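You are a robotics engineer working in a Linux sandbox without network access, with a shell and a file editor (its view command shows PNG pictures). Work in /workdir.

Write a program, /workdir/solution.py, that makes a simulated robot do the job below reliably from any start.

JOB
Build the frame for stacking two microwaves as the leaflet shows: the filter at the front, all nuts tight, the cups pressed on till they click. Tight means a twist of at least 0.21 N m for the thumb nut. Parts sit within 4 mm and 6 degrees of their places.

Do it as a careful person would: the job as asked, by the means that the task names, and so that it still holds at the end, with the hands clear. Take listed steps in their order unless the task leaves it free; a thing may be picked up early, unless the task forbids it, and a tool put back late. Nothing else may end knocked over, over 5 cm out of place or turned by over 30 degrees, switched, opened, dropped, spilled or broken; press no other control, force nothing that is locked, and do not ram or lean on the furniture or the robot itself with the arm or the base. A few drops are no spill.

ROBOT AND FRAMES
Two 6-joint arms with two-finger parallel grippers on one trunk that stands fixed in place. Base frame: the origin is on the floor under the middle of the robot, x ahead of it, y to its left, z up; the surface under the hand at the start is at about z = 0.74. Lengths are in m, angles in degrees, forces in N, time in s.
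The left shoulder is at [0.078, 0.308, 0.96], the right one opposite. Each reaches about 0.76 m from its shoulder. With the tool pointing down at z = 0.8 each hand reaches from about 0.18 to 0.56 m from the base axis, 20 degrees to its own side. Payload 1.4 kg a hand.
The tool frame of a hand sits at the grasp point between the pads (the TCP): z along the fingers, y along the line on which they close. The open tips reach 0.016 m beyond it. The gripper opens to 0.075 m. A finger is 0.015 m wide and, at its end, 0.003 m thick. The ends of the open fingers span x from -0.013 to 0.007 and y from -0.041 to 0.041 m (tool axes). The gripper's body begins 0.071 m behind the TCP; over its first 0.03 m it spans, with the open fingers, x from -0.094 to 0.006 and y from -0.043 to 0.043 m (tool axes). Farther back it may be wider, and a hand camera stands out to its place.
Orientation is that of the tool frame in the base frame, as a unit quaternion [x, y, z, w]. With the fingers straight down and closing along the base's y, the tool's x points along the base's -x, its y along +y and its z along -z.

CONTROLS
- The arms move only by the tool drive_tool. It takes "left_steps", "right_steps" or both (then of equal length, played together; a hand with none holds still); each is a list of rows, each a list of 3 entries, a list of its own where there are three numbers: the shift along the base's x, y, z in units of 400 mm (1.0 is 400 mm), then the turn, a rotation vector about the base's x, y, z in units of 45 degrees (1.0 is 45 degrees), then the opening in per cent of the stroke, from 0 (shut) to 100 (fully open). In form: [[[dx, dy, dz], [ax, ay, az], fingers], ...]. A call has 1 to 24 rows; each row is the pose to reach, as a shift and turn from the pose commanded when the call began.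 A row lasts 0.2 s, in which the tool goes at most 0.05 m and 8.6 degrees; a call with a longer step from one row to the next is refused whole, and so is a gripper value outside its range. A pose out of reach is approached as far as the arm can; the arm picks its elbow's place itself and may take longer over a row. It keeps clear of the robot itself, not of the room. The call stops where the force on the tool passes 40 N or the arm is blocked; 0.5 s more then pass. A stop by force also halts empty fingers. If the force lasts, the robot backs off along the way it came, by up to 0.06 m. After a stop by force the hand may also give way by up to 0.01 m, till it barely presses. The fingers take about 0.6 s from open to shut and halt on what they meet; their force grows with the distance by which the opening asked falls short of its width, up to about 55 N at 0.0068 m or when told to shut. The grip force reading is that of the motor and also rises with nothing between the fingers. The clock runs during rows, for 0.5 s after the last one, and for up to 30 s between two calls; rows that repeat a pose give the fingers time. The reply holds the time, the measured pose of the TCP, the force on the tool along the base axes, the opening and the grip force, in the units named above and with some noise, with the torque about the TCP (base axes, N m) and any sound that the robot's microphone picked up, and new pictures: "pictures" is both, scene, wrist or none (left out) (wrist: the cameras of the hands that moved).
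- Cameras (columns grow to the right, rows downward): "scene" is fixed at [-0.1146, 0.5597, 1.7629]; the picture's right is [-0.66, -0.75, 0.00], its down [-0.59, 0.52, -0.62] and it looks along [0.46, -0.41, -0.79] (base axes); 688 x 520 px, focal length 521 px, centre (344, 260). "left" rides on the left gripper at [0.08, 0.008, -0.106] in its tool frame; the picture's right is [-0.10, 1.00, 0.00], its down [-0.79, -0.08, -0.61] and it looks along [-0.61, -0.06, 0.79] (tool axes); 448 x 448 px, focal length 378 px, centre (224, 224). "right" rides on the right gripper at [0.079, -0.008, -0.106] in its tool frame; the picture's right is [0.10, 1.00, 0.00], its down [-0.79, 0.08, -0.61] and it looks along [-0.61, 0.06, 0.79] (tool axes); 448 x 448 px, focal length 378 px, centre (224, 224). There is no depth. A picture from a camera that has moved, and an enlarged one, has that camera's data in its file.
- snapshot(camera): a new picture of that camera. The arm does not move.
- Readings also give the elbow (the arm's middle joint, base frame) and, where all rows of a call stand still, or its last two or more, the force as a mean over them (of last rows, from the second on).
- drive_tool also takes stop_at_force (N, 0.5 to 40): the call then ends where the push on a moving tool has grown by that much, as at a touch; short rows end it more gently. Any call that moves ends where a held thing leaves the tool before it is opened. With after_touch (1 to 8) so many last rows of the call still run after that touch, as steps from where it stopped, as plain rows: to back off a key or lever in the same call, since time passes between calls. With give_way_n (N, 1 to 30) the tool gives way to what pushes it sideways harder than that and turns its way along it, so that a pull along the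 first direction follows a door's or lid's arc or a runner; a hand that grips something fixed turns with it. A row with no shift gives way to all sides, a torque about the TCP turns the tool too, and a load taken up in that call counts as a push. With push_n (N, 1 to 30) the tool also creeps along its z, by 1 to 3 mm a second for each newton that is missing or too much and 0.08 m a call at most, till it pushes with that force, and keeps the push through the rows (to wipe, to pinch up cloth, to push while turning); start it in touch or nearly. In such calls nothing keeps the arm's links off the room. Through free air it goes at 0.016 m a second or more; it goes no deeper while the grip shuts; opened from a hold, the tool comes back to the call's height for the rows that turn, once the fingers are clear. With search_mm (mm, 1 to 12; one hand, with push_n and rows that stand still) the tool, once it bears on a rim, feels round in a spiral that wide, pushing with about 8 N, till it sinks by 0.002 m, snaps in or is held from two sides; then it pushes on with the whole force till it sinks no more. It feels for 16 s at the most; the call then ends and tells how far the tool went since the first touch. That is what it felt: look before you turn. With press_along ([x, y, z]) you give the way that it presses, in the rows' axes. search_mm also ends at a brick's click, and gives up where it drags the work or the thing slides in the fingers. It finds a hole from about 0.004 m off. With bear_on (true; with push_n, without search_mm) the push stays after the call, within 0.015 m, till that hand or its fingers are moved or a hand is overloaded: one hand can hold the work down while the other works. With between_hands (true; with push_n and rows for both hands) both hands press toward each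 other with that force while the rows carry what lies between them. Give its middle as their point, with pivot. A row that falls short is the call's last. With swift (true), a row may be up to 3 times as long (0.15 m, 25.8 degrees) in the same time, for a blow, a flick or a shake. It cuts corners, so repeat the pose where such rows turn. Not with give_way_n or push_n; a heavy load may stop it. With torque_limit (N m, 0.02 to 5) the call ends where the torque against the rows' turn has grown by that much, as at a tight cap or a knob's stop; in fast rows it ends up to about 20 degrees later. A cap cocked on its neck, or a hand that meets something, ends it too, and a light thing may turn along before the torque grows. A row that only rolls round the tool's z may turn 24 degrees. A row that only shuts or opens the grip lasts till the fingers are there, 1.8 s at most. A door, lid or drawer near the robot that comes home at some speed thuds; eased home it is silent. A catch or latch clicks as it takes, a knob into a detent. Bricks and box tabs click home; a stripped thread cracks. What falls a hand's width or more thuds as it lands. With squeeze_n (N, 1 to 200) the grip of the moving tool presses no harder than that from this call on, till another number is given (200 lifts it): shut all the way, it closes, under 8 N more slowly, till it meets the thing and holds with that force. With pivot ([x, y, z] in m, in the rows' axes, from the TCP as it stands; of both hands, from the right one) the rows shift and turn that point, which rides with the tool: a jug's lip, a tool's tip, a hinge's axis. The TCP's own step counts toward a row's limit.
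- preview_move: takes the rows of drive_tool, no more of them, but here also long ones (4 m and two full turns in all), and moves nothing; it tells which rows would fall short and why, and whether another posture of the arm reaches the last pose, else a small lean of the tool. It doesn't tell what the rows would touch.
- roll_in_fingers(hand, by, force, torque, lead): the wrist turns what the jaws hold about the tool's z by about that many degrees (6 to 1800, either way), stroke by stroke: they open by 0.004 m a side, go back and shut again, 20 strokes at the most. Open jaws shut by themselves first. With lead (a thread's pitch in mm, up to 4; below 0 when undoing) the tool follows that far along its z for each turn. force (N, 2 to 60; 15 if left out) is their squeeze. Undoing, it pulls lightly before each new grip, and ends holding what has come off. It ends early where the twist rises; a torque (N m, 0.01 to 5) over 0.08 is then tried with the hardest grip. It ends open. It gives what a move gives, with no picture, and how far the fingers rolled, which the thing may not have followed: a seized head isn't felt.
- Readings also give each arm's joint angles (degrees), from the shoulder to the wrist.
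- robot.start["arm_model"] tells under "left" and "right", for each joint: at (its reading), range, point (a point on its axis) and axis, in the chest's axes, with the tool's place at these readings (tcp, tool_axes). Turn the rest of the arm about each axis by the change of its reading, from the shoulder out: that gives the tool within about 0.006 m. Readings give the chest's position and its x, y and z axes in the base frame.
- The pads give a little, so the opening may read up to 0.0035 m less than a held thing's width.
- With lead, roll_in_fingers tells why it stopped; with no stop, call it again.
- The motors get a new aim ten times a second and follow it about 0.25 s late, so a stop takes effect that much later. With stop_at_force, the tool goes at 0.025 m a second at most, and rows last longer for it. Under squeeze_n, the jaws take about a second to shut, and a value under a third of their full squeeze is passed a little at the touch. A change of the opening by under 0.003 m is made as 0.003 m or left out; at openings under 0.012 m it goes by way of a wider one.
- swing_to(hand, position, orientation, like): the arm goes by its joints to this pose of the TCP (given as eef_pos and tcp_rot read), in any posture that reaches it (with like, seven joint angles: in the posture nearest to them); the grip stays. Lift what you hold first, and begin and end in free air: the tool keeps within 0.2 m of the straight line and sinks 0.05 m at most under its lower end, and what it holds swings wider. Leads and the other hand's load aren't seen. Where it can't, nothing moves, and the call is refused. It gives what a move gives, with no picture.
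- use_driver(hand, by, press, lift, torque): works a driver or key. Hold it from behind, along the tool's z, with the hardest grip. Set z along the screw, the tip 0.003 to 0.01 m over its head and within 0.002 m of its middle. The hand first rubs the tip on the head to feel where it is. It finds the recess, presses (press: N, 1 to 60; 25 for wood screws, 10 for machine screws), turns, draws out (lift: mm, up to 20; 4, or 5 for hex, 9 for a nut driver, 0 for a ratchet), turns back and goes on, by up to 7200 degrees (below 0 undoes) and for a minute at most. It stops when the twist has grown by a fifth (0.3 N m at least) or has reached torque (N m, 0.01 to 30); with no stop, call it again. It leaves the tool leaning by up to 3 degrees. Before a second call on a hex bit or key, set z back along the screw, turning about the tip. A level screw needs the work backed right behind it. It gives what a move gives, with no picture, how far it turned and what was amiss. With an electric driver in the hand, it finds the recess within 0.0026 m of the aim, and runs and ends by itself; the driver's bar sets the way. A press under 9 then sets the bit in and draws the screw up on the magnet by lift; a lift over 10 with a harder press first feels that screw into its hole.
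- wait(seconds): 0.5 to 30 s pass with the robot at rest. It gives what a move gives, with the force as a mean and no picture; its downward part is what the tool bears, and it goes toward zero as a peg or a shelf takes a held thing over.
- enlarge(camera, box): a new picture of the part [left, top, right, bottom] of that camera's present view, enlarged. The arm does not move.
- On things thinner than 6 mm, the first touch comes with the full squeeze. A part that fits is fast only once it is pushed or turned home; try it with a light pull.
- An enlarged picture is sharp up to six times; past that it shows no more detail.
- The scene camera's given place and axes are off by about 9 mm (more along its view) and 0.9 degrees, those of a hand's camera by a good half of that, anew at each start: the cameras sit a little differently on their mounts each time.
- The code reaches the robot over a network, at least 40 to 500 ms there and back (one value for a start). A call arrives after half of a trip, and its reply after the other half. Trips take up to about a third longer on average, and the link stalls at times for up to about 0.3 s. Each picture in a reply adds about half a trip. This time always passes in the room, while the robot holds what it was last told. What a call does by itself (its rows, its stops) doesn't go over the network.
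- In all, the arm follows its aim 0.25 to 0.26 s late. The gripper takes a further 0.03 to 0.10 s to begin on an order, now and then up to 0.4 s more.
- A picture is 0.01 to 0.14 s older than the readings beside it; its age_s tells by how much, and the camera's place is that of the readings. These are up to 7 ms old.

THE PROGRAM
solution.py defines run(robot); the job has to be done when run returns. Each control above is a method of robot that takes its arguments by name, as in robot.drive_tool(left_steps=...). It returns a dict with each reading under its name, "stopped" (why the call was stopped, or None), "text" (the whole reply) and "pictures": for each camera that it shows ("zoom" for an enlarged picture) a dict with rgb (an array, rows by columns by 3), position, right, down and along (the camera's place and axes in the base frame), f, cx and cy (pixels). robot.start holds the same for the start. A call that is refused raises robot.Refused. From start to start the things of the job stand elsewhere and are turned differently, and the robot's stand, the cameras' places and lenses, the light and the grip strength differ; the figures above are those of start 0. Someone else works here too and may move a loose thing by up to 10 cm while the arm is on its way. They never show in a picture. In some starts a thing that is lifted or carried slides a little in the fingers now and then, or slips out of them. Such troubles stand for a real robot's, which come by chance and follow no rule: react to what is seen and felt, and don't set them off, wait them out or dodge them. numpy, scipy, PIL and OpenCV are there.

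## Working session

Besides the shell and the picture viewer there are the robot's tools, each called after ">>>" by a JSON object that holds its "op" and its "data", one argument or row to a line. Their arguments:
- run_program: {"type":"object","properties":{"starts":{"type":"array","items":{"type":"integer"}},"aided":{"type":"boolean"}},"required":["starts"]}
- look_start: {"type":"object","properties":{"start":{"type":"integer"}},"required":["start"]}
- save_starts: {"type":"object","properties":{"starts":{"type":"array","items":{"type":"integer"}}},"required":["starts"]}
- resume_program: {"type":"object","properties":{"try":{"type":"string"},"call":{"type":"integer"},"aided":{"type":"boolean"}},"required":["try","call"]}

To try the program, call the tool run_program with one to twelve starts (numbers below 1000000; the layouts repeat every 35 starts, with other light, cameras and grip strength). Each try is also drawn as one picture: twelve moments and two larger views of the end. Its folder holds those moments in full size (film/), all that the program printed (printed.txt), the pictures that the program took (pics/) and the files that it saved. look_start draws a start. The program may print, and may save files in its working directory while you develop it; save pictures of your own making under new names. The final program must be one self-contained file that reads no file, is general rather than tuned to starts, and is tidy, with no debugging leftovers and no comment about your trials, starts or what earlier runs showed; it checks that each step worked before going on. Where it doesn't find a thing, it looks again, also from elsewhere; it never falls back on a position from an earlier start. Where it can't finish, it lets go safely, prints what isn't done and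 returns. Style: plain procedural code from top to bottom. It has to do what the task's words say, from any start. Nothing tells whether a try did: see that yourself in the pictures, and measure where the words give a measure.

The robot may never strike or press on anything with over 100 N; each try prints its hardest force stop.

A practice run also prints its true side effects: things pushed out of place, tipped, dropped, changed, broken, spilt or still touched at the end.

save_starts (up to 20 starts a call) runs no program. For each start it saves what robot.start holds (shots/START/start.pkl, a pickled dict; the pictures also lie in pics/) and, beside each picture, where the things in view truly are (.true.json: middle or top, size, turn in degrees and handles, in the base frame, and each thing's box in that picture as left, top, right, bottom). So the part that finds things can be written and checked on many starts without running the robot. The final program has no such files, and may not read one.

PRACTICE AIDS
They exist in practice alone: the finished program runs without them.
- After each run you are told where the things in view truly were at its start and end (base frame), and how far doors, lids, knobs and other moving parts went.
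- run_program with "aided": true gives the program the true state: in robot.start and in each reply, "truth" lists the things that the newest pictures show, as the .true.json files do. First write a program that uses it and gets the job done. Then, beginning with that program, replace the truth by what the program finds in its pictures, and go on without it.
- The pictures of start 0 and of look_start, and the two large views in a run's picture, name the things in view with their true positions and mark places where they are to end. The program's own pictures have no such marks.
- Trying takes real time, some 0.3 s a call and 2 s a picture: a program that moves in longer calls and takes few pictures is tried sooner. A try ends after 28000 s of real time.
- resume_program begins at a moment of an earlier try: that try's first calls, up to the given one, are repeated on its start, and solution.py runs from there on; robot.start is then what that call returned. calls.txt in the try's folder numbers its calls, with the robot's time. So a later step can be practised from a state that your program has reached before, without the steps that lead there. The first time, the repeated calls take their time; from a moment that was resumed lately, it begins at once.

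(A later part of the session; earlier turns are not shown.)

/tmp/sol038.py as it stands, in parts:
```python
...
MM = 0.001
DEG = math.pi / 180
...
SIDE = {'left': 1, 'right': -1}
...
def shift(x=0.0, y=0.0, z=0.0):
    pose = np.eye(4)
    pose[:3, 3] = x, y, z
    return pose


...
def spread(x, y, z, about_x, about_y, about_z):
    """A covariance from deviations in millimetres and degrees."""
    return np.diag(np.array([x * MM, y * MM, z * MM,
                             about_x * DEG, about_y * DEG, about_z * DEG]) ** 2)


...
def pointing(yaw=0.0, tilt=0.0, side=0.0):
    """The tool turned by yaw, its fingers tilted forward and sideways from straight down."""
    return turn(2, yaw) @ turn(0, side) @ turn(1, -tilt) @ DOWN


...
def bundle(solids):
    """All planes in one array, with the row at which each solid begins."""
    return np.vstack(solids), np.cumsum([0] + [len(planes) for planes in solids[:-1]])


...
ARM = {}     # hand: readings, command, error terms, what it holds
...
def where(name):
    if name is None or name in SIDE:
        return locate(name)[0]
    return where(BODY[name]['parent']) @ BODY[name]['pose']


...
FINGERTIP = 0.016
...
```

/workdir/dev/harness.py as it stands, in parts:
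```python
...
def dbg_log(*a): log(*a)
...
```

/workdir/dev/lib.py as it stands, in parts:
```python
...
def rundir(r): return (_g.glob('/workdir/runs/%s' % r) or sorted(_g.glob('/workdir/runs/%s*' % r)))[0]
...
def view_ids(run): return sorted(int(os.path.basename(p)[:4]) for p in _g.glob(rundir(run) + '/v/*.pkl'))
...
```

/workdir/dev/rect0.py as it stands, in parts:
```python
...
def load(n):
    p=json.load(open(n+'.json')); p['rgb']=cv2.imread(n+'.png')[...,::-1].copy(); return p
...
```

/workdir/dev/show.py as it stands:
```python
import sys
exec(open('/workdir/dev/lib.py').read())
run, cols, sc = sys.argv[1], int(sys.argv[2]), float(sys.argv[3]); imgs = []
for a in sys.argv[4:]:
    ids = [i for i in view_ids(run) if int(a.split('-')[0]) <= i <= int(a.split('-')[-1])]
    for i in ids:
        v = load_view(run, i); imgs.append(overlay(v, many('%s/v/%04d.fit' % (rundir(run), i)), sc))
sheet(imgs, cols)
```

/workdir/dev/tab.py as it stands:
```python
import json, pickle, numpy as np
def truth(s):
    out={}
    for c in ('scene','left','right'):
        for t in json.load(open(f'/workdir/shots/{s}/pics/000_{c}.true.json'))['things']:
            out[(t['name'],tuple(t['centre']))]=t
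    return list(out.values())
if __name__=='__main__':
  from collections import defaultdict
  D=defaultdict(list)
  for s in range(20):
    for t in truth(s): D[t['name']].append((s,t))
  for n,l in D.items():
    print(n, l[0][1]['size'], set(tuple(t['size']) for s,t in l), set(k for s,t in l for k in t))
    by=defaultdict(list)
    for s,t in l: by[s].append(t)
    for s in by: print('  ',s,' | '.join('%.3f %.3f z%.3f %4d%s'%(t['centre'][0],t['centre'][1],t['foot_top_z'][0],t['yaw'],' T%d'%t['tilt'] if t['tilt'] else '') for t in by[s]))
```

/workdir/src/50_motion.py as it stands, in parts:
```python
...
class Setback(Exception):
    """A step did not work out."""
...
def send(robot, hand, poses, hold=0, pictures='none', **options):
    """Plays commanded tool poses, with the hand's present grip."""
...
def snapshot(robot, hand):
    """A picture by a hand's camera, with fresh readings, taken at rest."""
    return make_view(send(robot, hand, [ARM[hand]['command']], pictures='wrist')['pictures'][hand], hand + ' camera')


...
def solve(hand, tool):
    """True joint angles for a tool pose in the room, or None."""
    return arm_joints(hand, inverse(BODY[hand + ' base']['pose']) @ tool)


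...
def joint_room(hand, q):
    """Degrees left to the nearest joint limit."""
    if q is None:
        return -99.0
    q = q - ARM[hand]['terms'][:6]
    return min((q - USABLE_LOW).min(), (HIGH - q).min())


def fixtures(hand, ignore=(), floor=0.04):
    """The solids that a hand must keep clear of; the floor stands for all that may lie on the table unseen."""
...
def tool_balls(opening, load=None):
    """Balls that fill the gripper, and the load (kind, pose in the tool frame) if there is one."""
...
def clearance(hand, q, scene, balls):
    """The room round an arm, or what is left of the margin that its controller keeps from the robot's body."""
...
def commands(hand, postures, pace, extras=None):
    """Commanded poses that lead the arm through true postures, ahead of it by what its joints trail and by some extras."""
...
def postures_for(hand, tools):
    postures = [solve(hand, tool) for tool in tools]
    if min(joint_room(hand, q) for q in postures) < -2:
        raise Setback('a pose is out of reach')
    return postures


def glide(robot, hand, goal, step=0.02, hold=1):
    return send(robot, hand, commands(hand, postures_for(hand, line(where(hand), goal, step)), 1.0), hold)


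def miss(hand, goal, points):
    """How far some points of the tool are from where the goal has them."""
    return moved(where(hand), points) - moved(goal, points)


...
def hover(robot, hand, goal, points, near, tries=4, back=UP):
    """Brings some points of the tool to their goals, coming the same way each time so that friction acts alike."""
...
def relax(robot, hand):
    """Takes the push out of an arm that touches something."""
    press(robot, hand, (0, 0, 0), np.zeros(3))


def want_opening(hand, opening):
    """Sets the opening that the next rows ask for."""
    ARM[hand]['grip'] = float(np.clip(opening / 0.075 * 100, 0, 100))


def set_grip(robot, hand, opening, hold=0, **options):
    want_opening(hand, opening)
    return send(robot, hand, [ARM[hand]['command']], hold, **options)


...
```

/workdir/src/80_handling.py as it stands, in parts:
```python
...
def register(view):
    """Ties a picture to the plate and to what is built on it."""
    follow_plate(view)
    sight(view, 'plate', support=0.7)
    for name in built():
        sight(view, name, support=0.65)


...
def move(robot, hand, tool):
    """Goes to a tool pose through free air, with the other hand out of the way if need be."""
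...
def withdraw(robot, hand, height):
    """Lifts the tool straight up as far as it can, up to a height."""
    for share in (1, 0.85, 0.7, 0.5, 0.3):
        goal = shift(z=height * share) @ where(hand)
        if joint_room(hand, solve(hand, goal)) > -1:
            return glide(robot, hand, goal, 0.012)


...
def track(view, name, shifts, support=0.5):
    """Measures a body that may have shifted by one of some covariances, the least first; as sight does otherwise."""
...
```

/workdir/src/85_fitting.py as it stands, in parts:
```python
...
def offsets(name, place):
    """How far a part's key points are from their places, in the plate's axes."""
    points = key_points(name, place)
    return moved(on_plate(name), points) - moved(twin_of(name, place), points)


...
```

```bash
cd /workdir && cat > src/87_nuts.py <<'EOF'
# ---------------------------------------------------------------- running a nut down

PITCH = 1.25 * MM
NUT_OPENING = 0.05


def on_nut(centre, yaw, tilt):
    """The tool pose that pinches the rim of an upright nut."""
    return shift(*centre) @ shift(z=2.5 * MM) @ pointing(yaw, tilt) @ shift(3 * MM, 0, 5 * MM - FINGERTIP)


def plan_strokes(hand, name, centre):
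    """The tilt of the tool, and the first and last yaw, of the longest clockwise stroke round a nut."""
    scene, balls = bundle(fixtures(hand, [name], 0.0)), tool_balls(NUT_OPENING)
    facing = math.atan2(centre[1] - 0.3 * SIDE[hand], centre[0] - 0.06) / DEG
    best = (0, 0, [])
    for tilt in range(0, 46, 5):
        yaws = []
        for yaw in facing + np.arange(120, -121, -7.5):
            low, high = (solve(hand, on_nut(centre + (0, 0, z), yaw, tilt)) for z in (0, 0.015))
            free = min(joint_room(hand, low), joint_room(hand, high)) > 5 and clearance(hand, low, scene, balls) > 0
            yaws = yaws + [yaw] if free else []
            spare = max(0, len(yaws) - 23)
            some = yaws[spare // 2:][:23]
            best = max(best, (len(some) + 0.01 * spare - abs(tilt - 15) / 8, tilt, some))
    _, tilt, yaws = best
    if len(yaws) < 7:
        raise Setback('a nut is out of reach')
    return tilt, yaws[0], yaws[-1]


def stroke(robot, hand, centre, tilt, start, stop, opening, **options):
    """Sets the grip, then swings the tool round a nut from one yaw to another."""
    want_opening(hand, opening)
    yaws = np.linspace(start, stop, int(abs(stop - start) / 21) + 2)[1:]
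    postures = postures_for(hand, [on_nut(centre, yaw, tilt) for yaw in yaws])
    if send(robot, hand, [ARM[hand]['command']] + commands(hand, postures, 3.0), 1, swift=True, **options)['stopped']:
        raise Setback('the hand is stopped at a nut')


def twist_home(robot, hand, centre, tilt, start, stop, idle):
    """Turns a nut on in small steps with a firm grip; gives whether it is then tight, and the yaw reached."""
    set_grip(robot, hand, 0, 1, squeeze_n=42)
    twists = [0.0]
    for yaw in np.arange(start - 4, max(stop, start - 60), -4):
        send(robot, hand, commands(hand, postures_for(hand, [on_nut(centre, yaw, tilt)]), 1.0), 2)
        twists.append(ARM[hand]['twist'] - idle)
        if twists[-1] > 0.37 or min(twists[-2:]) > 0.3:
            break
    dbg_log('twists', '%.2f' % idle, np.round(twists, 2), ARM[hand]['opening'] / MM, ARM[hand]['squeeze'])  #dbg
    return ARM[hand]['opening'] > 0.02 and (twists[-1] > 0.37 or sorted(twists)[-2] > 0.28), yaw


def tighten(robot, hand, name, place):
    """Runs a nut down its thread, with a grip so light that it slips at the seat, and then twists it tight."""
    seat = (where('plate') @ place)[:3, 3]
    tilt, start, stop = plan_strokes(hand, name, seat)
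    dbg_log('strokes', tilt, start - stop)  #dbg
    advance = PITCH * (start - stop) / 360
    height, trim, idle = offsets(name, place)[0, 2], np.zeros(3), []
    want_opening(hand, NUT_OPENING)
    move(robot, hand, on_nut(seat + (0, 0, 0.03), start, tilt))
    glide(robot, hand, on_nut(seat + (0, 0, height + 2 * MM), start, tilt), 0.005)
    for number in range(int(0.014 / advance)):
        if number % 5 == 0:
            view = snapshot(robot, hand)
            register(view)
            if track(view, name, [spread(0.3, 0.3, 3, 1, 1, 0)]) and abs(offsets(name, place)[0, 2] - height) > 2.2 * MM:
                height = offsets(name, place)[0, 2]
            seat = (where('plate') @ place)[:3, 3]
        centre = seat + (0, 0, max(height, 0))
        off = miss(hand, on_nut(centre, start, tilt), (0, 0, FINGERTIP))
        trim = np.clip(trim - 0.4 * off * (number > 0), -6 * MM, 6 * MM)
        if np.abs(off).max() > 3 * MM:
            hover(robot, hand, on_nut(centre, start, tilt), [(0, 0, FINGERTIP)], 1.5 * MM, 2)
        stroke(robot, hand, centre - (0, 0, 1.5 * MM), tilt, start, stop, 0, squeeze_n=12)
        dbg_log('stroke', number, '%.1f' % (height / MM), (off / MM).round(1), '%.1f' % (ARM[hand]['opening'] / MM), ARM[hand]['squeeze'], ARM[hand]['twist'], ARM[hand]['force'])  #dbg
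        idle.append(ARM[hand]['twist'])
        height -= advance
        stroke(robot, hand, centre + trim - (0, 0, advance * (height > 0)), tilt, stop, start, NUT_OPENING)
        if height < -0.4 * MM:
            tight, yaw = twist_home(robot, hand, seat, tilt, start, stop, np.clip(np.median(idle), 0, 0.15))
            relax(robot, hand)
            stroke(robot, hand, seat + trim, tilt, yaw, start, NUT_OPENING)
            if tight:
                return withdraw(robot, hand, 0.04)
    withdraw(robot, hand, 0.04)
    raise Setback('a nut does not get tight')


EOF
grep -n "dbg\|^def " src/40_vision.py | head -5; sed -n '/^def fit_edges/,/^def sight/p' src/40_vision.py; for r in 038_start3 038_start5 038_start7; do echo == $r; grep -n "SETBACK\|FAILED\|CHECKPOINT" runs/$r/log.txt | cut -c1-110 | tail -32 | awk '{printf "%s | ", $0} END {print ""}'; done
```

```text
3:def opponent(rgb):
8:def make_view(picture, camera):
15:def project(view, points):
20:def in_picture(view, points, border=4):
25:def hidden(eye, points, solids, slack=0.0):
def fit_edges(view, names, pose, expected, cov):
    """Refines a pose in the camera's frame; gives it with the picture's information and its support."""
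    prior = np.linalg.inv(cov)
    size = SHAPE[BODY[names[0]]['kind']]['size']
    points, tangents, groups = edge_samples(view, names, pose)
    if len(points) < 12:
        return None
    member = groups[:, None] == np.unique(groups)
    unsure = np.where(np.unique(groups) >= 500, 0.4 * MM, 0.1 * MM)
    for reach, tolerance in ((4, 1.5), (3, 1.0), (2, 0.7)):
        pixels, normals, rates = edge_geometry(view, pose, points, tangents)
        gaps, strength = nearest_edges(view, pixels, normals, reach)
        bias = 0.2 ** 2 + (unsure * view['f'] / np.linalg.norm(moved(pose, points), axis=1).mean()) ** 2
        offset = untwist(inverse(expected) @ pose)
        step = np.zeros(6)
        for _ in range(3):
            left = gaps - rates[:, :6] @ step
            weights = (strength > 1.2) / (0.25 ** 2 + (1.5 / (strength + 1e-3)) ** 2) / (1 + (left / tolerance) ** 2) ** 2
            table = np.c_[rates, gaps]
            shared = (member * weights[:, None]).T @ table
            normal = (table.T * weights) @ table - (shared.T / (1 / bias + weights @ member)) @ shared
            normal -= np.outer(normal[:, 6], normal[6]) / (normal[6, 6] + (size / (0.3 * MM)) ** 2)
            information, pull = normal[:6, :6], normal[:6, 7] + normal[:6, :6] @ offset
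            step = np.linalg.solve(information + prior, pull) - offset
        pose = pose @ twist(step)
    left = gaps - rates[:, :6] @ step
    good = (strength > 1.5) & (np.abs(left) < 0.8 + member @ np.sqrt(bias))
    blur = np.linalg.inv(np.eye(6) + information @ spread(0.08, 0.08, 0.08, *[0.15 * MM / size / DEG] * 3))
    offset = offset + step
    return dict(pose=pose, information=blur @ information, pull=blur @ (pull - information @ offset),
                support=good.mean(), count=len(good),
                surprise=math.sqrt(offset @ prior @ offset),
                dbg=(pixels + normals * gaps[:, None], good, points, groups, left, strength, normals))  #dbg


def match(view, name, guesses=(), around=None, riders=()):
    """Fits a body, with its riders, where it is expected or else around each of some guesses at its pose in the room."""
    camera = where(view['camera'])
    expected = inverse(camera) @ where(name)
    cov = doubt(name, view['camera']) + spread(0.05, 0.05, 0.05, 0.02, 0.02, 0.02)
    starts = []
    for pose in [inverse(camera) @ guess for guess in guesses] or [expected]:
        starts += [pose] + search_edges(view, [name, *riders], pose, around if guesses else cov)
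    fits = [fit_edges(view, [name, *riders], pose, expected, cov) for pose in starts]
    return max(filter(None, fits), key=lambda fit: fit['support'] - 0.002 * fit['surprise'] ** 2, default=None)


def sight(view, name, guesses=(), around=None, support=0.5):
== 038_start3
62:[111 159s] CHECKPOINT surveyed real 110 | 71:[120 197s] SETBACK a stop is not where it was | 81:[132 237s] SETBACK a stop is not where it was | 94:[142 278s] SETBACK a stop is out of reach | 124:[173 338s] CHECKPOINT 1 pillar real 289 | 153:[208 403s] CHECKPOINT 2 pillar real 344 | 176:[239 460s] CHECKPOINT 3 pillar real 386 | 187:[248 477s] SETBACK a pillar slipped out of the fingers | 239:[300 570s] CHECKPOINT 4 pillar real 486 | 342:[400 747s] SETBACK a long vent does not sit in its place | 388:[450 823s] SETBACK a long vent does not sit in its place | 427:[494 886s] SETBACK a long vent does not sit in its place | 576:[634 1124s] SETBACK a long vent does not sit in its place | 647:[706 1245s] SETBACK a long vent does not sit in its place | 741:[797 1400s] SETBACK a long vent does not sit in its place | 824:[880 1538s] SETBACK a long vent does not sit in its place | 884:[942 1633s] SETBACK a long vent does not sit in its place | 885:[942 1633s] FAILED a long vent does not sit in its place | 
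== 038_start5
69:[111 166s] CHECKPOINT surveyed real 116 | 84:[132 203s] SETBACK a stop is not where it was | 203:[242 378s] CHECKPOINT 1 pillar real 273 | 226:[270 424s] CHECKPOINT 2 pillar real 309 | 263:[305 493s] CHECKPOINT 3 pillar real 362 | 290:[335 545s] CHECKPOINT 4 pillar real 405 | 327:[379 613s] CHECKPOINT 5 long vent real 459 | 378:[427 687s] CHECKPOINT 6 short vent real 520 | 443:[480 777s] CHECKPOINT 7 short vent real 602 | 712:[640 1060s] CHECKPOINT 8 filter real 873 | 800:[697 1157s] SETBACK a rail does not sit in its place | 872:[749 1234s] CHECKPOINT 9 rail real 1016 | 954:[805 1323s] CHECKPOINT 10 rail real 1088 | 1113:[1037 1826s] CHECKPOINT 11 nut real 1981 | 1144:[1070 1884s] SETBACK a nut does not sit in its place | 1237:[1183 2191s] CHECKPOINT 12 nut real 2375 | 1376:[1323 2550s] CHECKPOINT 13 nut real 2812 | 1469:[1380 2681s] SETBACK drive_tool was refused: row 1 steps farther than a row can; nothing moved | 1490:[1387 2691s] SETBACK drive_tool was refused: row 1 steps farther than a row can; nothing moved | 1535:[1407 2728s] SETBACK a nut does not sit in its place | 1542:[1411 2735s] SETBACK a nut is not where it was | 1555:[1418 2748s] SETBACK a nut is not where it was | 1571:[1425 2759s] SETBACK a nut is not where it was | 1594:[1438 2778s] SETBACK the fingers do not get round a nut | 1623:[1451 2797s] SETBACK a nut is not where it was | 1624:[1451 2797s] FAILED a nut is not where it was | 
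== 038_start7
66:[108 165s] CHECKPOINT surveyed real 116 | 133:[180 296s] CHECKPOINT 1 pillar real 220 | 156:[210 348s] CHECKPOINT 2 pillar real 260 | 183:[243 411s] CHECKPOINT 3 pillar real 316 | 212:[275 472s] CHECKPOINT 4 pillar real 366 | 406:[425 744s] CHECKPOINT 5 long vent real 645 | 452:[471 816s] CHECKPOINT 6 short vent real 704 | 505:[519 891s] CHECKPOINT 7 short vent real 767 | 519:[536 925s] SETBACK a filter slipped out of the fingers | 552:[593 1044s] SETBACK a filter is out of reach | 584:[631 1140s] SETBACK a filter is out of reach | 616:[669 1234s] SETBACK a filter is out of reach | 648:[707 1331s] SETBACK a filter is out of reach | 680:[745 1424s] SETBACK a filter is out of reach | 713:[783 1518s] SETBACK a filter is out of reach | 744:[821 1610s] SETBACK a filter is out of reach | 745:[821 1610s] FAILED a filter is out of reach | 
```

```bash
cd /workdir && cat dev/lib.py | head -40; cat > dev/moves.py <<'EOF'
import sys
exec(open('/workdir/dev/lib.py').read())
# moves.py run : first appearances of things at new places in the truth, with what is held
run = sys.argv[1]; seen = {}
last = int(sys.argv[2]) if len(sys.argv) > 2 else 10**9
for i in view_ids(run):
    if i > last: break
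    d = pickle.load(open('%s/v/%04d.pkl' % (rundir(run), i), 'rb')); tr = d.get('truth') or []
    tr = tr['things'] if isinstance(tr, dict) else tr
    for t in tr:
        c = np.array(t['centre']); L = seen.setdefault(t['name'], [])
        if not any(np.linalg.norm(c - o) < 0.006 for o in L):
            L.append(c)
            if c[2] < 0.78: print(i, t['name'], c, t['yaw'], t['tilt'])
EOF
python3 dev/moves.py 038_start3 145; sed -n 62,95p runs/038_start3/log.txt | cut -c1-200
```

```text
import glob as _g
exec(''.join(open(p).read() for p in sorted(_g.glob('/workdir/src/*.py'))) + open('/workdir/dev/harness.py').read())
def log(*a): print(*a)
def many(path):
    out = []
    if os.path.exists(path):
        with open(path, 'rb') as f:
            while True:
                try: out.append(pickle.load(f))
                except EOFError: break
    return out
def rundir(r): return (_g.glob('/workdir/runs/%s' % r) or sorted(_g.glob('/workdir/runs/%s*' % r)))[0]
def load_view(run, vid):
    d = pickle.load(open('%s/v/%04d.pkl' % (rundir(run), int(vid)), 'rb')); restore(d['state'])
    v = make_view(dict(rgb=cv2.imdecode(d['png'], 1), f=d['f'], cx=d['centre'][0], cy=d['centre'][1]), d['camera']); v['id'] = '%04d' % int(vid)
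    return v
def view_ids(run): return sorted(int(os.path.basename(p)[:4]) for p in _g.glob(rundir(run) + '/v/*.pkl'))
def dots(img, U, col, sc, r=0.6):
    for u in U: cv2.circle(img, tuple(np.round((u * sc - 0.5) * 16).astype(int).tolist()), int(16 * r), col, -1, cv2.LINE_AA, 4)
def overlay(view, fits, sc=1.0):
    img = cv2.resize(np.ascontiguousarray(view['rgb']), None, fx=sc, fy=sc, interpolation=cv2.INTER_CUBIC if sc > 1 else cv2.INTER_AREA)
    for f in fits:
        U = project(view, moved(f['pose'], f['dbg'][2])); g = f['dbg'][1]
        dots(img, U[g], (0, 255, 0) if f.get('found', True) else (255, 255, 0), sc); dots(img, U[~g], (255, 0, 255), sc)
    cv2.putText(img, view.get('id', ''), (2, 12), 0, 0.45, (255, 255, 0), 1)
    return img
def sheet(imgs, cols, out='/workdir/m.png'):
    h = max(i.shape[0] for i in imgs); w = max(i.shape[1] for i in imgs); cols = min(cols, len(imgs))
    W = np.zeros((h * ((len(imgs) + cols - 1) // cols), w * cols, 3), np.uint8)
    for k, i in enumerate(imgs): W[h * (k // cols):h * (k // cols) + i.shape[0], w * (k % cols):w * (k % cols) + i.shape[1]] = i
    cv2.imwrite(out, W[..., ::-1])
def dbg_sight(view, name, fit, found):
    if fit:
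        view.setdefault('fits', []).append(dict(fit, found=found, name=name))
        if VERBOSE[0]: print('  see', view.get('id'), name, found, 'sup %.2f n %d sur %.1f' % (fit['support'], fit['count'], fit['surprise']), fmt(untwist(inverse(inverse(where(view['camera'])) @ where(name)) @ fit['pose'])), fit.get('note', ''))
def dbg_view(view): pass
def plot(series, w=440, h=300, title=''):
    img = np.full((h, w, 3), 255, np.uint8); X = np.concatenate([s[0] for s in series]); Y = np.concatenate([s[1] for s in series])
    x0, x1, y0, y1 = X.min(), X.max() + 1e-9, Y.min(), Y.max() + 1e-9
    f = lambda x, y: (int(45 + (x - x0) / (x1 - x0) * (w - 55)), int(h - 20 - (y - y0) / (y1 - y0) * (h - 40)))
9 air filter [0.217 0.097 0.772] -94.0 0
9 short vent panel [0.438 0.503 0.772] -1.0 0
9 top rail [0.446 0.427 0.768] -91.0 0
9 rear stop [0.534 0.652 0.772] -46.0 0
9 corner pillar [0.232 0.554 0.765] -104.0 0
9 corner pillar [0.33  0.759 0.765] -15.0 0
9 long vent panel [0.67  0.14  0.772] -89.0 0
9 short vent panel [ 0.465 -0.281  0.772] -3.0 0
9 top rail [ 0.477 -0.206  0.768] -93.0 0
9 rear stop [ 0.313 -0.279  0.747] 168.0 90
9 corner pillar [ 0.359 -0.519  0.765] 147.0 0
9 corner pillar [ 0.748 -0.264  0.765] 10.0 0
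9 thumb nut [0.31  0.645 0.755] -91.0 0
9 foot cup [0.446 0.658 0.757] -127.0 0
9 thumb nut [0.375 0.644 0.755] -91.0 0
[111 159s] CHECKPOINT surveyed real 110
[111 159s] grasp stop 2 2 3.3 ('left', 'steep 47', 35, 'lean 0', array([ 9.,  0., 15.]), array([-34.,  55.,  80.,  -1.,  98.,   6.]))
[111 159s] grasp stop 1 2 inf None
[111 159s] grasp stop 1 216 inf None
[115 182s]   see 0115 right stop 1 OK  sup 0.89 n 161 sur 0.7 (3.25 0.35 -0.82 | -0.45 0.45 0.12) new ['1.02', '0.94', '0.91', '0.86'] share 0.98 seen 1.00 beside 0.00
[115 182s]   see 0115 right stop 3 BAD sup 0.48 n 100 sur 2.9 (-2.09 0.36 -0.27 | -0.61 22.47 5.59) new ['0.93', '0.74', '0.71', '0.66'] share 0.97 seen 1.00 beside 0.02
[115 182s] grasp stop 1 216 6.7 ('left', 'steep 49', 35, 'lean 0', array([-10.,   0.,  31.]), array([ 58.,  68.,  60.,  14.,  57., -32.]))
[120 197s]   see 0120 left  nut 1 OK  sup 0.57 n 37 sur 1.5 (1.81 1.34 -0.29 | 0.49 0.19 -0.27) 
[120 197s]   see 0120 left  nut 1 BAD sup 0.84 n 37 sur 1.0 (0.07 -1.29 -1.36 | -5.51 -4.57 -0.02) new ['0.63', '0.50', '0.35'] share 0.77 seen 1.00 beside 0.00
[120 197s] SETBACK a stop is not where it was
[124 206s]   see 0124 right plate OK  sup 0.83 n 18 sur 1.5 (1.30 -0.64 0.42 | 0.01 -0.01 -0.04) 
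[124 206s]   see 0124 right stop 1 OK  sup 0.95 n 106 sur 2.3 (8.90 -2.06 0.86 | 1.58 -5.07 -10.16) new ['0.92', '0.87', '0.85', '0.83'] share 1.00 seen 1.00 beside 0.00
[124 206s]   see 0124 right stop 3 BAD sup 0.37 n 57 sur 1.2 (-1.82 0.45 -3.33 | 2.55 -6.69 -2.40) new ['0.74', '0.73', '0.60', '0.57'] share 1.00 seen 1.00 beside 0.05
[124 206s] grasp stop 1 2 inf None
[124 206s] grasp stop 1 216 inf None
[127 225s]   see 0127 right stop 1 OK  sup 0.82 n 146 sur 1.0 (4.83 -0.49 0.07 | 0.89 1.56 1.41) new ['1.01', '0.92', '0.90', '0.88'] share 0.98 seen 1.00 beside 0.00
[127 225s]   see 0127 right stop 3 BAD sup 0.80 n 92 sur 0.9 (-0.78 0.24 -0.23 | 0.53 1.40 6.66) new ['0.78', '0.76', '0.76', '0.74'] share 0.44 seen 0.14 beside 0.00
[127 225s] grasp stop 1 216 6.9 ('left', 'steep 45', 35, 'lean 0', array([-9.,  0., 27.]), array([ 59.,  70.,  56.,  19.,  61., -34.]))
[132 237s]   see 0132 left  nut 1 BAD sup 0.89 n 36 sur 1.0 (-1.91 -2.21 -2.28 | 0.10 -4.98 0.06) new ['0.66', '0.55', '0.38'] share 0.78 seen 1.00 beside 0.03
[132 237s] SETBACK a stop is not where it was
[136 247s]   see 0136 right plate OK  sup 1.00 n 16 sur 0.8 (0.57 -0.22 0.16 | -0.00 -0.02 -0.02) 
[136 247s]   see 0136 right nut 1 BAD sup 0.93 n 28 sur 1.2 (-1.84 0.12 3.62 | -7.64 0.45 -0.05) new ['0.81', '0.71', '0.66'] share 1.00 seen 0.44 beside 0.00
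[136 247s]   see 0136 right stop 1 OK  sup 0.97 n 103 sur 1.7 (4.22 -1.14 1.11 | 0.55 -4.10 -10.48) new ['0.99', '0.87', '0.86', '0.85'] share 1.00 seen 1.00 beside 0.00
[136 247s]   see 0136 right stop 3 BAD sup 0.83 n 99 sur 1.5 (5.74 2.46 -1.74 | 4.37 -0.41 5.18) new ['0.77', '0.70', '0.68', '0.57'] share 0.48 seen 0.28 beside 0.00
[136 247s] grasp stop 1 2 inf None
[136 247s] grasp stop 1 216 inf None
[139 265s]   see 0139 right stop 1 OK  sup 0.91 n 139 sur 1.1 (4.58 -0.35 -0.15 | -1.76 -3.49 -2.97) new ['0.99', '0.89', '0.88', '0.88'] share 1.00 seen 1.00 beside 0.00
[139 265s]   see 0139 right stop 3 BAD sup 0.81 n 114 sur 1.3 (3.87 -0.81 2.87 | -2.97 6.97 0.74) new ['0.81', '0.74', '0.67', '0.57'] share 0.50 seen 0.22 beside 0.00
[139 265s] grasp stop 1 216 inf None
[142 278s]   see 0142 right stop 1 OK  sup 0.97 n 137 sur 1.3 (6.12 -1.14 -0.73 | 0.38 -1.92 -1.79) new ['0.95', '0.90', '0.86', '0.84'] share 0.98 seen 1.00 beside 0.00
[142 278s]   see 0142 right stop 3 BAD sup 0.42 n 86 sur 1.4 (0.90 0.79 -3.54 | -0.77 7.11 -5.82) new ['0.88', '0.80', '0.53', '0.44'] share 1.00 seen 1.00 beside 0.08
[142 278s] grasp stop 1 216 inf None
[142 278s] SETBACK a stop is out of reach
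[142 278s] grasp pillar 3 8 1.0 ('left', 'steep 22', 40, 'lean 0', array([-0.,  0., 13.]), array([-59.,  23., 127.,  22.,  69., -72.]))
```

```bash
cd /workdir && python3 dev/show.py 038_start3 3 0.9 115 120 124 127 132 139; cat dev/t18.py | head -50
```

```text
import sys
exec(open('/workdir/dev/lib.py').read())
def dbg_log(*a): OUT.append(a[3] + ('@%s' % a[4][1][6:] + (',L%s,%d' % (a[4][3][5:], np.abs(a[4][4]).max()) if a[4][3][5:] != '0' else '') if a[4] else ''))
K={v:k for k,v in TRUE_NAME.items()}
S0=pickle.load(open('/workdir/shots/0/start.pkl','rb'))
for s in map(int,sys.argv[1:]):
    start_filter(S0); T=start_truth(s); t0=time.time()
    for t in T:
        k=K[t['name']]; yaw=t['yaw']
        if k=='plate': put_body('plate',k,None,shift(*t['centre'][:2],TABLE)@turn(2,(yaw+45)%90-45),spread(*[1]*6)); continue
        P=shift(*t['centre'])
        if k in('rail','short vent'): P=P@turn(2,(yaw+45)%90-45)@(shift(-0.0137,0,-0.0035) if k=='rail' else np.eye(4))
        elif k in PANELS: P=P@turn(2,(yaw+45)%90+45)
        elif k=='stop' and t['tilt']>45: P=P@turn(2,yaw)@(turn(1,90) if t['foot_top_z'][1]-t['foot_top_z'][0]<0.025 else turn(0,90))
        else: P=P@turn(2,yaw)
        put_body(new_name(k),k,None,P,spread(*[1]*6))
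    line_=[]
    for k,pl in STEPS:
        G=where('plate')@pl; L=[n for n in loose(k) if k in ('long vent','filter') or where(n)[1,3]*pl[1,3]>0]; OUT=[]
        if L:
            n=min(L,key=lambda n:np.linalg.norm((where(n)-G)[:3,3]*(1,2,0)))
            choose_grasp(n,hands_for(pl),goal_choices(n,pl)) or k in COLOUR and choose_grasp(n,SIDE,relay_choices(n,pl))
        else: n=new_name(k)
        put_body(n,k,'plate',pl,spread(*[1]*6))
        try:
            if k=='nut' and pl[0,3]>0: OUT.append('s%d' % len(plan_strokes(hands_for(pl)[0],n,G[:3,3])[1]))
            if k=='cup' and pl[0,3]>0: OUT.append('p%.0f' % (math.acos(-pressing_pose(hands_for(pl)[0],n,G[:3,3])[2,2])/DEG))
        except Setback: OUT.append('XX')
        if OUT and (k in ('long vent','stop') or 'inf' in OUT or 'XX' in OUT or OUT[-1][0] in 'sp' or float(OUT[0].split('@')[0])>4): line_.append(k[:2]+':'+'/'.join(OUT))
    print(s,'%.3f'%where('plate')[0,3],' '.join(line_),flush=True)
```

View /workdir/m.png

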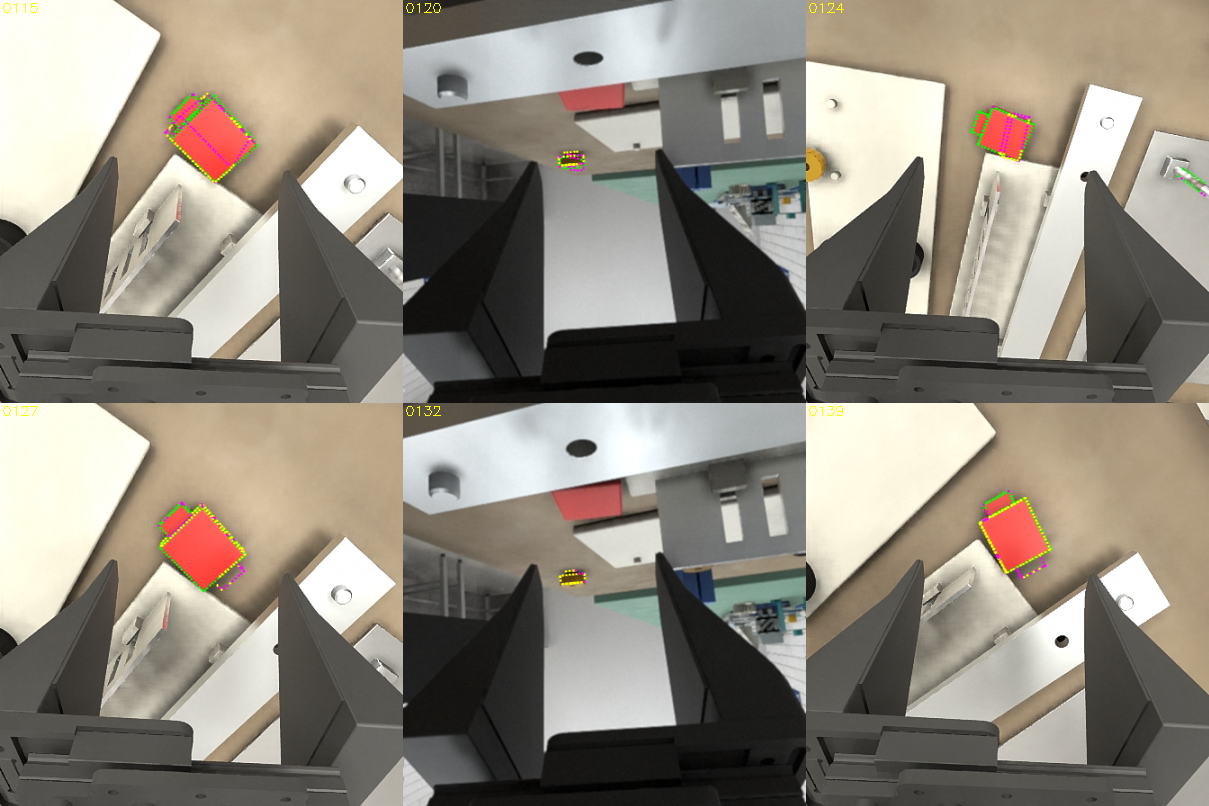

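```bash
cd /workdir && sed -n '1376,1470p' runs/038_start5/log.txt | grep -v "see .* \(plate\|pillar\|rail\|vent\|filter\)" | cut -c1-185 | head -50; python3 dev/moves.py 038_start5 | grep nut
```

```text
[1323 2550s] CHECKPOINT 13 nut real 2812
[1323 2550s] grasp nut 1 24 0.6 ('right', 'steep 1', 29, 'lean 0', array([ 0.,  0., 14.]), array([-22.,  16., 144.,  21.,  90., -88.]))
[1328 2557s]   see 1328 right nut 1 OK  sup 0.98 n 81 sur 1.3 (1.17 2.32 4.36 | -1.19 2.36 -6.30) new ['1.05', '0.97', '0.87'] share 1.00 seen 1.00 beside 0.00
[1328 2557s]   see 1328 right cup 6 BAD sup 0.76 n 42 sur 1.0 (1.34 1.12 1.96 | -0.25 6.67 -1.47) new ['0.81', '0.54'] share 1.00 seen 0.28 beside 0.00
[1328 2557s] grasp nut 1 24 0.4 ('right', 'steep 1', 28, 'lean 0', array([ 0., -0., 14.]), array([-21.,  17., 142.,  23.,  91., -82.]))
[1331 2564s]    hover [[-2.3, 0.7, -2.1]] 0.38
[1332 2566s]    hover [[-1.2, 0.3, -0.3]] 0.38
[1333 2570s] closed nut 1 14.8 of 27.6 17.1 (1.83 7.49 1.70 | -1.48 0.60 0.05)
[1334 2572s] lifted [-4.3263  1.1923 -2.9001] [-8.3333  2.8308 -0.5778] [ 0.   0.3 -1.9]
[1336 2573s]   see 1336 right nut 1 OK  sup 0.76 n 46 sur 2.6 (-1.48 -5.34 -6.08 | 17.10 -23.81 0.16) rank 2
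[1339 2578s]   see 1339 right nut 2 OK  sup 0.80 n 15 sur 0.6 (0.07 0.04 0.06 | 0.01 -0.02 0.01) 
[1339 2578s]   see 1339 right nut 1 OK  sup 0.67 n 42 sur 2.0 (1.25 1.12 0.55 | 1.38 0.15 -0.25) rank 0
[1343 2582s]   see 1343 right nut 1 OK  sup 0.76 n 45 sur 0.7 (0.08 0.03 0.00 | -0.01 -0.44 0.61) rank 0
[1343 2582s] at [[-2.6, -2.2, 21.8]] [0.4 0.7 1.3]
[1343 2582s]    hover [[-2.6, -2.2, 6.3]] 1.22
[1344 2586s]    hover [[1.4, -1.7, 0.7]] 0.49
[1345 2589s]    hover [[1.3, -1.6, 0.8]] 0.48
[1346 2592s]    hover [[0.0, -1.0, 0.6]] 0.34
[1347 2595s]    hover [[-0.3, 0.2, 1.0]] 0.28
[1348 2597s] at [[0.7, 0.7, 15.5]] [-4.7 -3.2 15.2]
[1349 2602s] at [[1.3, 2.8, 14.2]] [-3.7 -2.8 12.6]
[1350 2608s] at [[2.1, 2.9, 14.3]] [-3.7 -4.7 12.8]
[1354 2611s]   see 1354 right nut 1 OK  sup 0.66 n 44 sur 0.7 (0.03 -0.01 0.03 | 0.03 -0.32 -1.07) rank 0
[1354 2611s] at [[-2.9, -1.4, 20.2]] [0.3 0.8 0.4]
[1354 2611s]    hover [[-2.9, -1.4, 4.7]] 1.40
[1355 2615s]    hover [[-0.9, -0.3, 2.7]] 0.93
[1356 2618s]    hover [[-0.8, -0.2, 1.4]] 0.38
[1357 2621s]    hover [[0.3, 0.6, 1.9]] 0.25
[1358 2624s]    hover [[-0.7, -0.1, 1.3]] 0.11
[1359 2627s]    hover [[0.9, 0.7, 1.8]] 0.13
[1361 2631s] at [[-0.2, 0.5, 15.9]] [-4.9 -5.4 15.3]
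[1362 2637s] at [[0.6, 0.6, 16.0]] [-6.2 -4.8 15.7]
[1363 2642s] at [[2.0, 0.2, 16.0]] [-6.9 -7.1 16.3]
[1367 2646s]   see 1367 right nut 1 OK  sup 0.66 n 47 sur 1.6 (-0.94 0.26 -0.93 | 0.92 -3.08 -1.15) rank 1
[1367 2646s] at [[-2.0, -1.3, 20.0]] [-0.2  0.1  0.8]
[1367 2646s]    hover [[-2.0, -2.3, 4.5]] 3.86
[1368 2650s]    hover [[-1.5, -0.4, 1.7]] 2.35
[1369 2653s]    hover [[-0.4, 1.3, 1.1]] 1.06
[1370 2656s]    hover [[-1.5, 0.8, 0.9]] 0.68
[1371 2658s]    hover [[0.2, 1.5, 1.5]] 0.31
[1372 2661s]    hover [[-0.5, -0.4, 0.7]] 0.13
[1374 2666s] at [[0.6, 1.6, 15.9]] [-4.4 -4.5 16.2]
[1375 2672s] at [[1.1, 2.1, 16.0]] [-8.2 -7.6 16.5]
[1376 2677s] at [[2.4, 1.8, 16.1]] [-6.8 -5.9 15.5]
[1380 2681s]   see 1380 right nut 1 OK  sup 0.72 n 39 sur 2.1 (-1.58 -3.40 2.00 | -19.16 9.76 10.57) rank 2
[1380 2681s] at [[-2.4, 5.3, 22.8]] [-0.7 -0.3  0.8]
[1380 2681s]    hover [[-2.4, 6.3, 7.3]] 23.60
[1380 2681s] SETBACK drive_tool was refused: row 1 steps farther than a row can; nothing moved
9 thumb nut [0.237 0.643 0.747] 21.0 0
61 thumb nut [0.363 0.637 0.755] -90.0 0
```

```bash
cd /workdir && python3 dev/show.py 038_start5 4 0.7 1328 1336 1339 1354 1411 1418 1425 1451
```

```text
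(no output)
```

View /workdir/m.png

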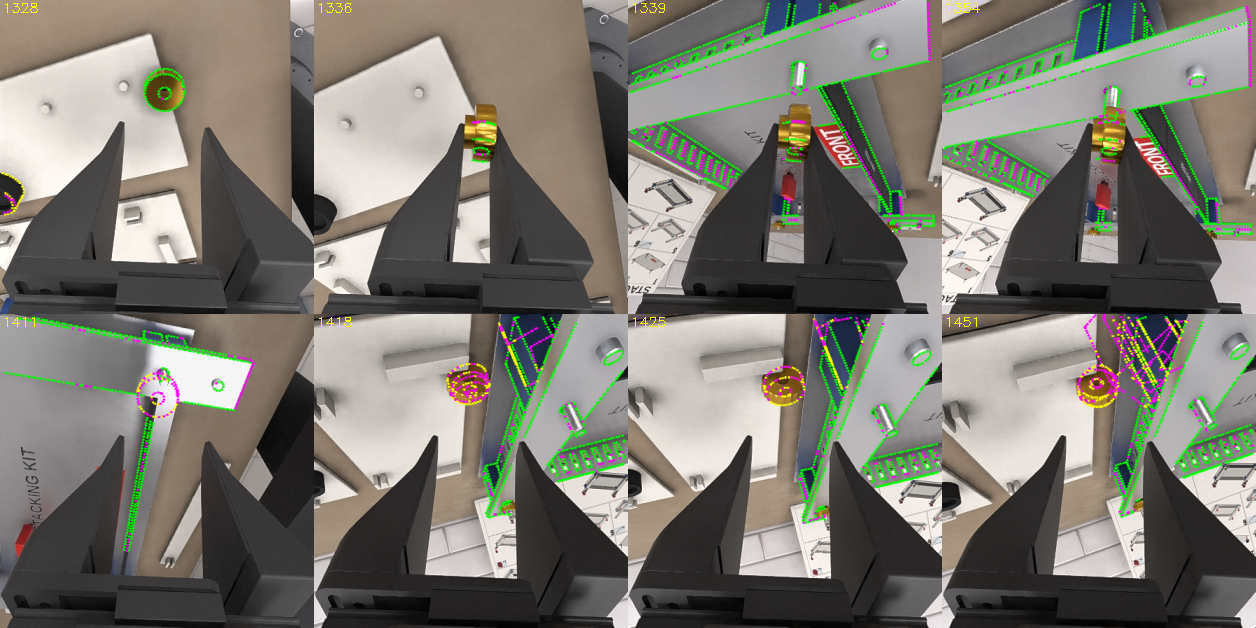

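```bash
cd /workdir && cat > /tmp/n.py <<'EOF'
exec(open('/workdir/dev/lib.py').read())
for s in range(20):
    try: T = start_truth(s)
    except Exception as e: print(s, e); continue
    out = []
    for t in T:
        if t['name'] in ('thumb nut', 'foot cup'):
            c = np.array(t['centre']); d = min([np.linalg.norm(c[:2] - o['centre'][:2]) for o in T if o is not t and o['name'] == t['name']] + [9])
            out.append('%s%d/%d/%d' % (t['name'][-3], round(c[2] * 1000) - 740, round(d * 1000), t['tilt']))
        if t['name'] in ('rear stop', 'corner pillar') and t['tilt'] > 20: out.append('LYING-' + t['name'][-4:])
    print(s, ' '.join(sorted(out)))
EOF
python3 /tmp/n.py; grep -n "def start_truth" -A8 dev/lib.py
```

```text
0 c17/9000/0 n15/78/0 n15/78/0
1 c17/9000/0 n15/73/0 n15/73/0
2 c17/9000/0 n15/51/0 n15/51/0
3 LYING-stop c17/9000/0 n15/65/0 n15/65/0
4 c17/9000/0 n16/116/3 n7/116/0
5 c17/9000/0 n15/126/0 n7/126/0
6 c17/70/0 c17/70/0 n15/151/0 n7/151/0
7 c17/9000/0 n15/86/0 n15/86/0
8 c17/9000/0 n15/72/0 n16/72/3
9 c17/9000/0 n15/65/0 n15/65/0
10 c17/9000/0 n15/65/0 n15/65/0
11 c17/9000/0 n15/49/0 n15/49/0
12 c17/9000/0 n15/99/0 n15/99/0
13 c17/9000/0 n16/118/0 n7/118/0
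14 c17/9000/0 n15/65/0 n15/65/0
15 LYING-stop c17/9000/0 n11/120/33 n16/120/3
16 c17/70/0 c17/70/0 n15/65/0 n15/65/0
17 c17/9000/0 n15/65/0 n15/65/0
18 c17/77/0 c17/77/0 n15/89/0 n15/89/0
19 LYING-stop c17/9000/0 n15/65/0 n15/65/0
```

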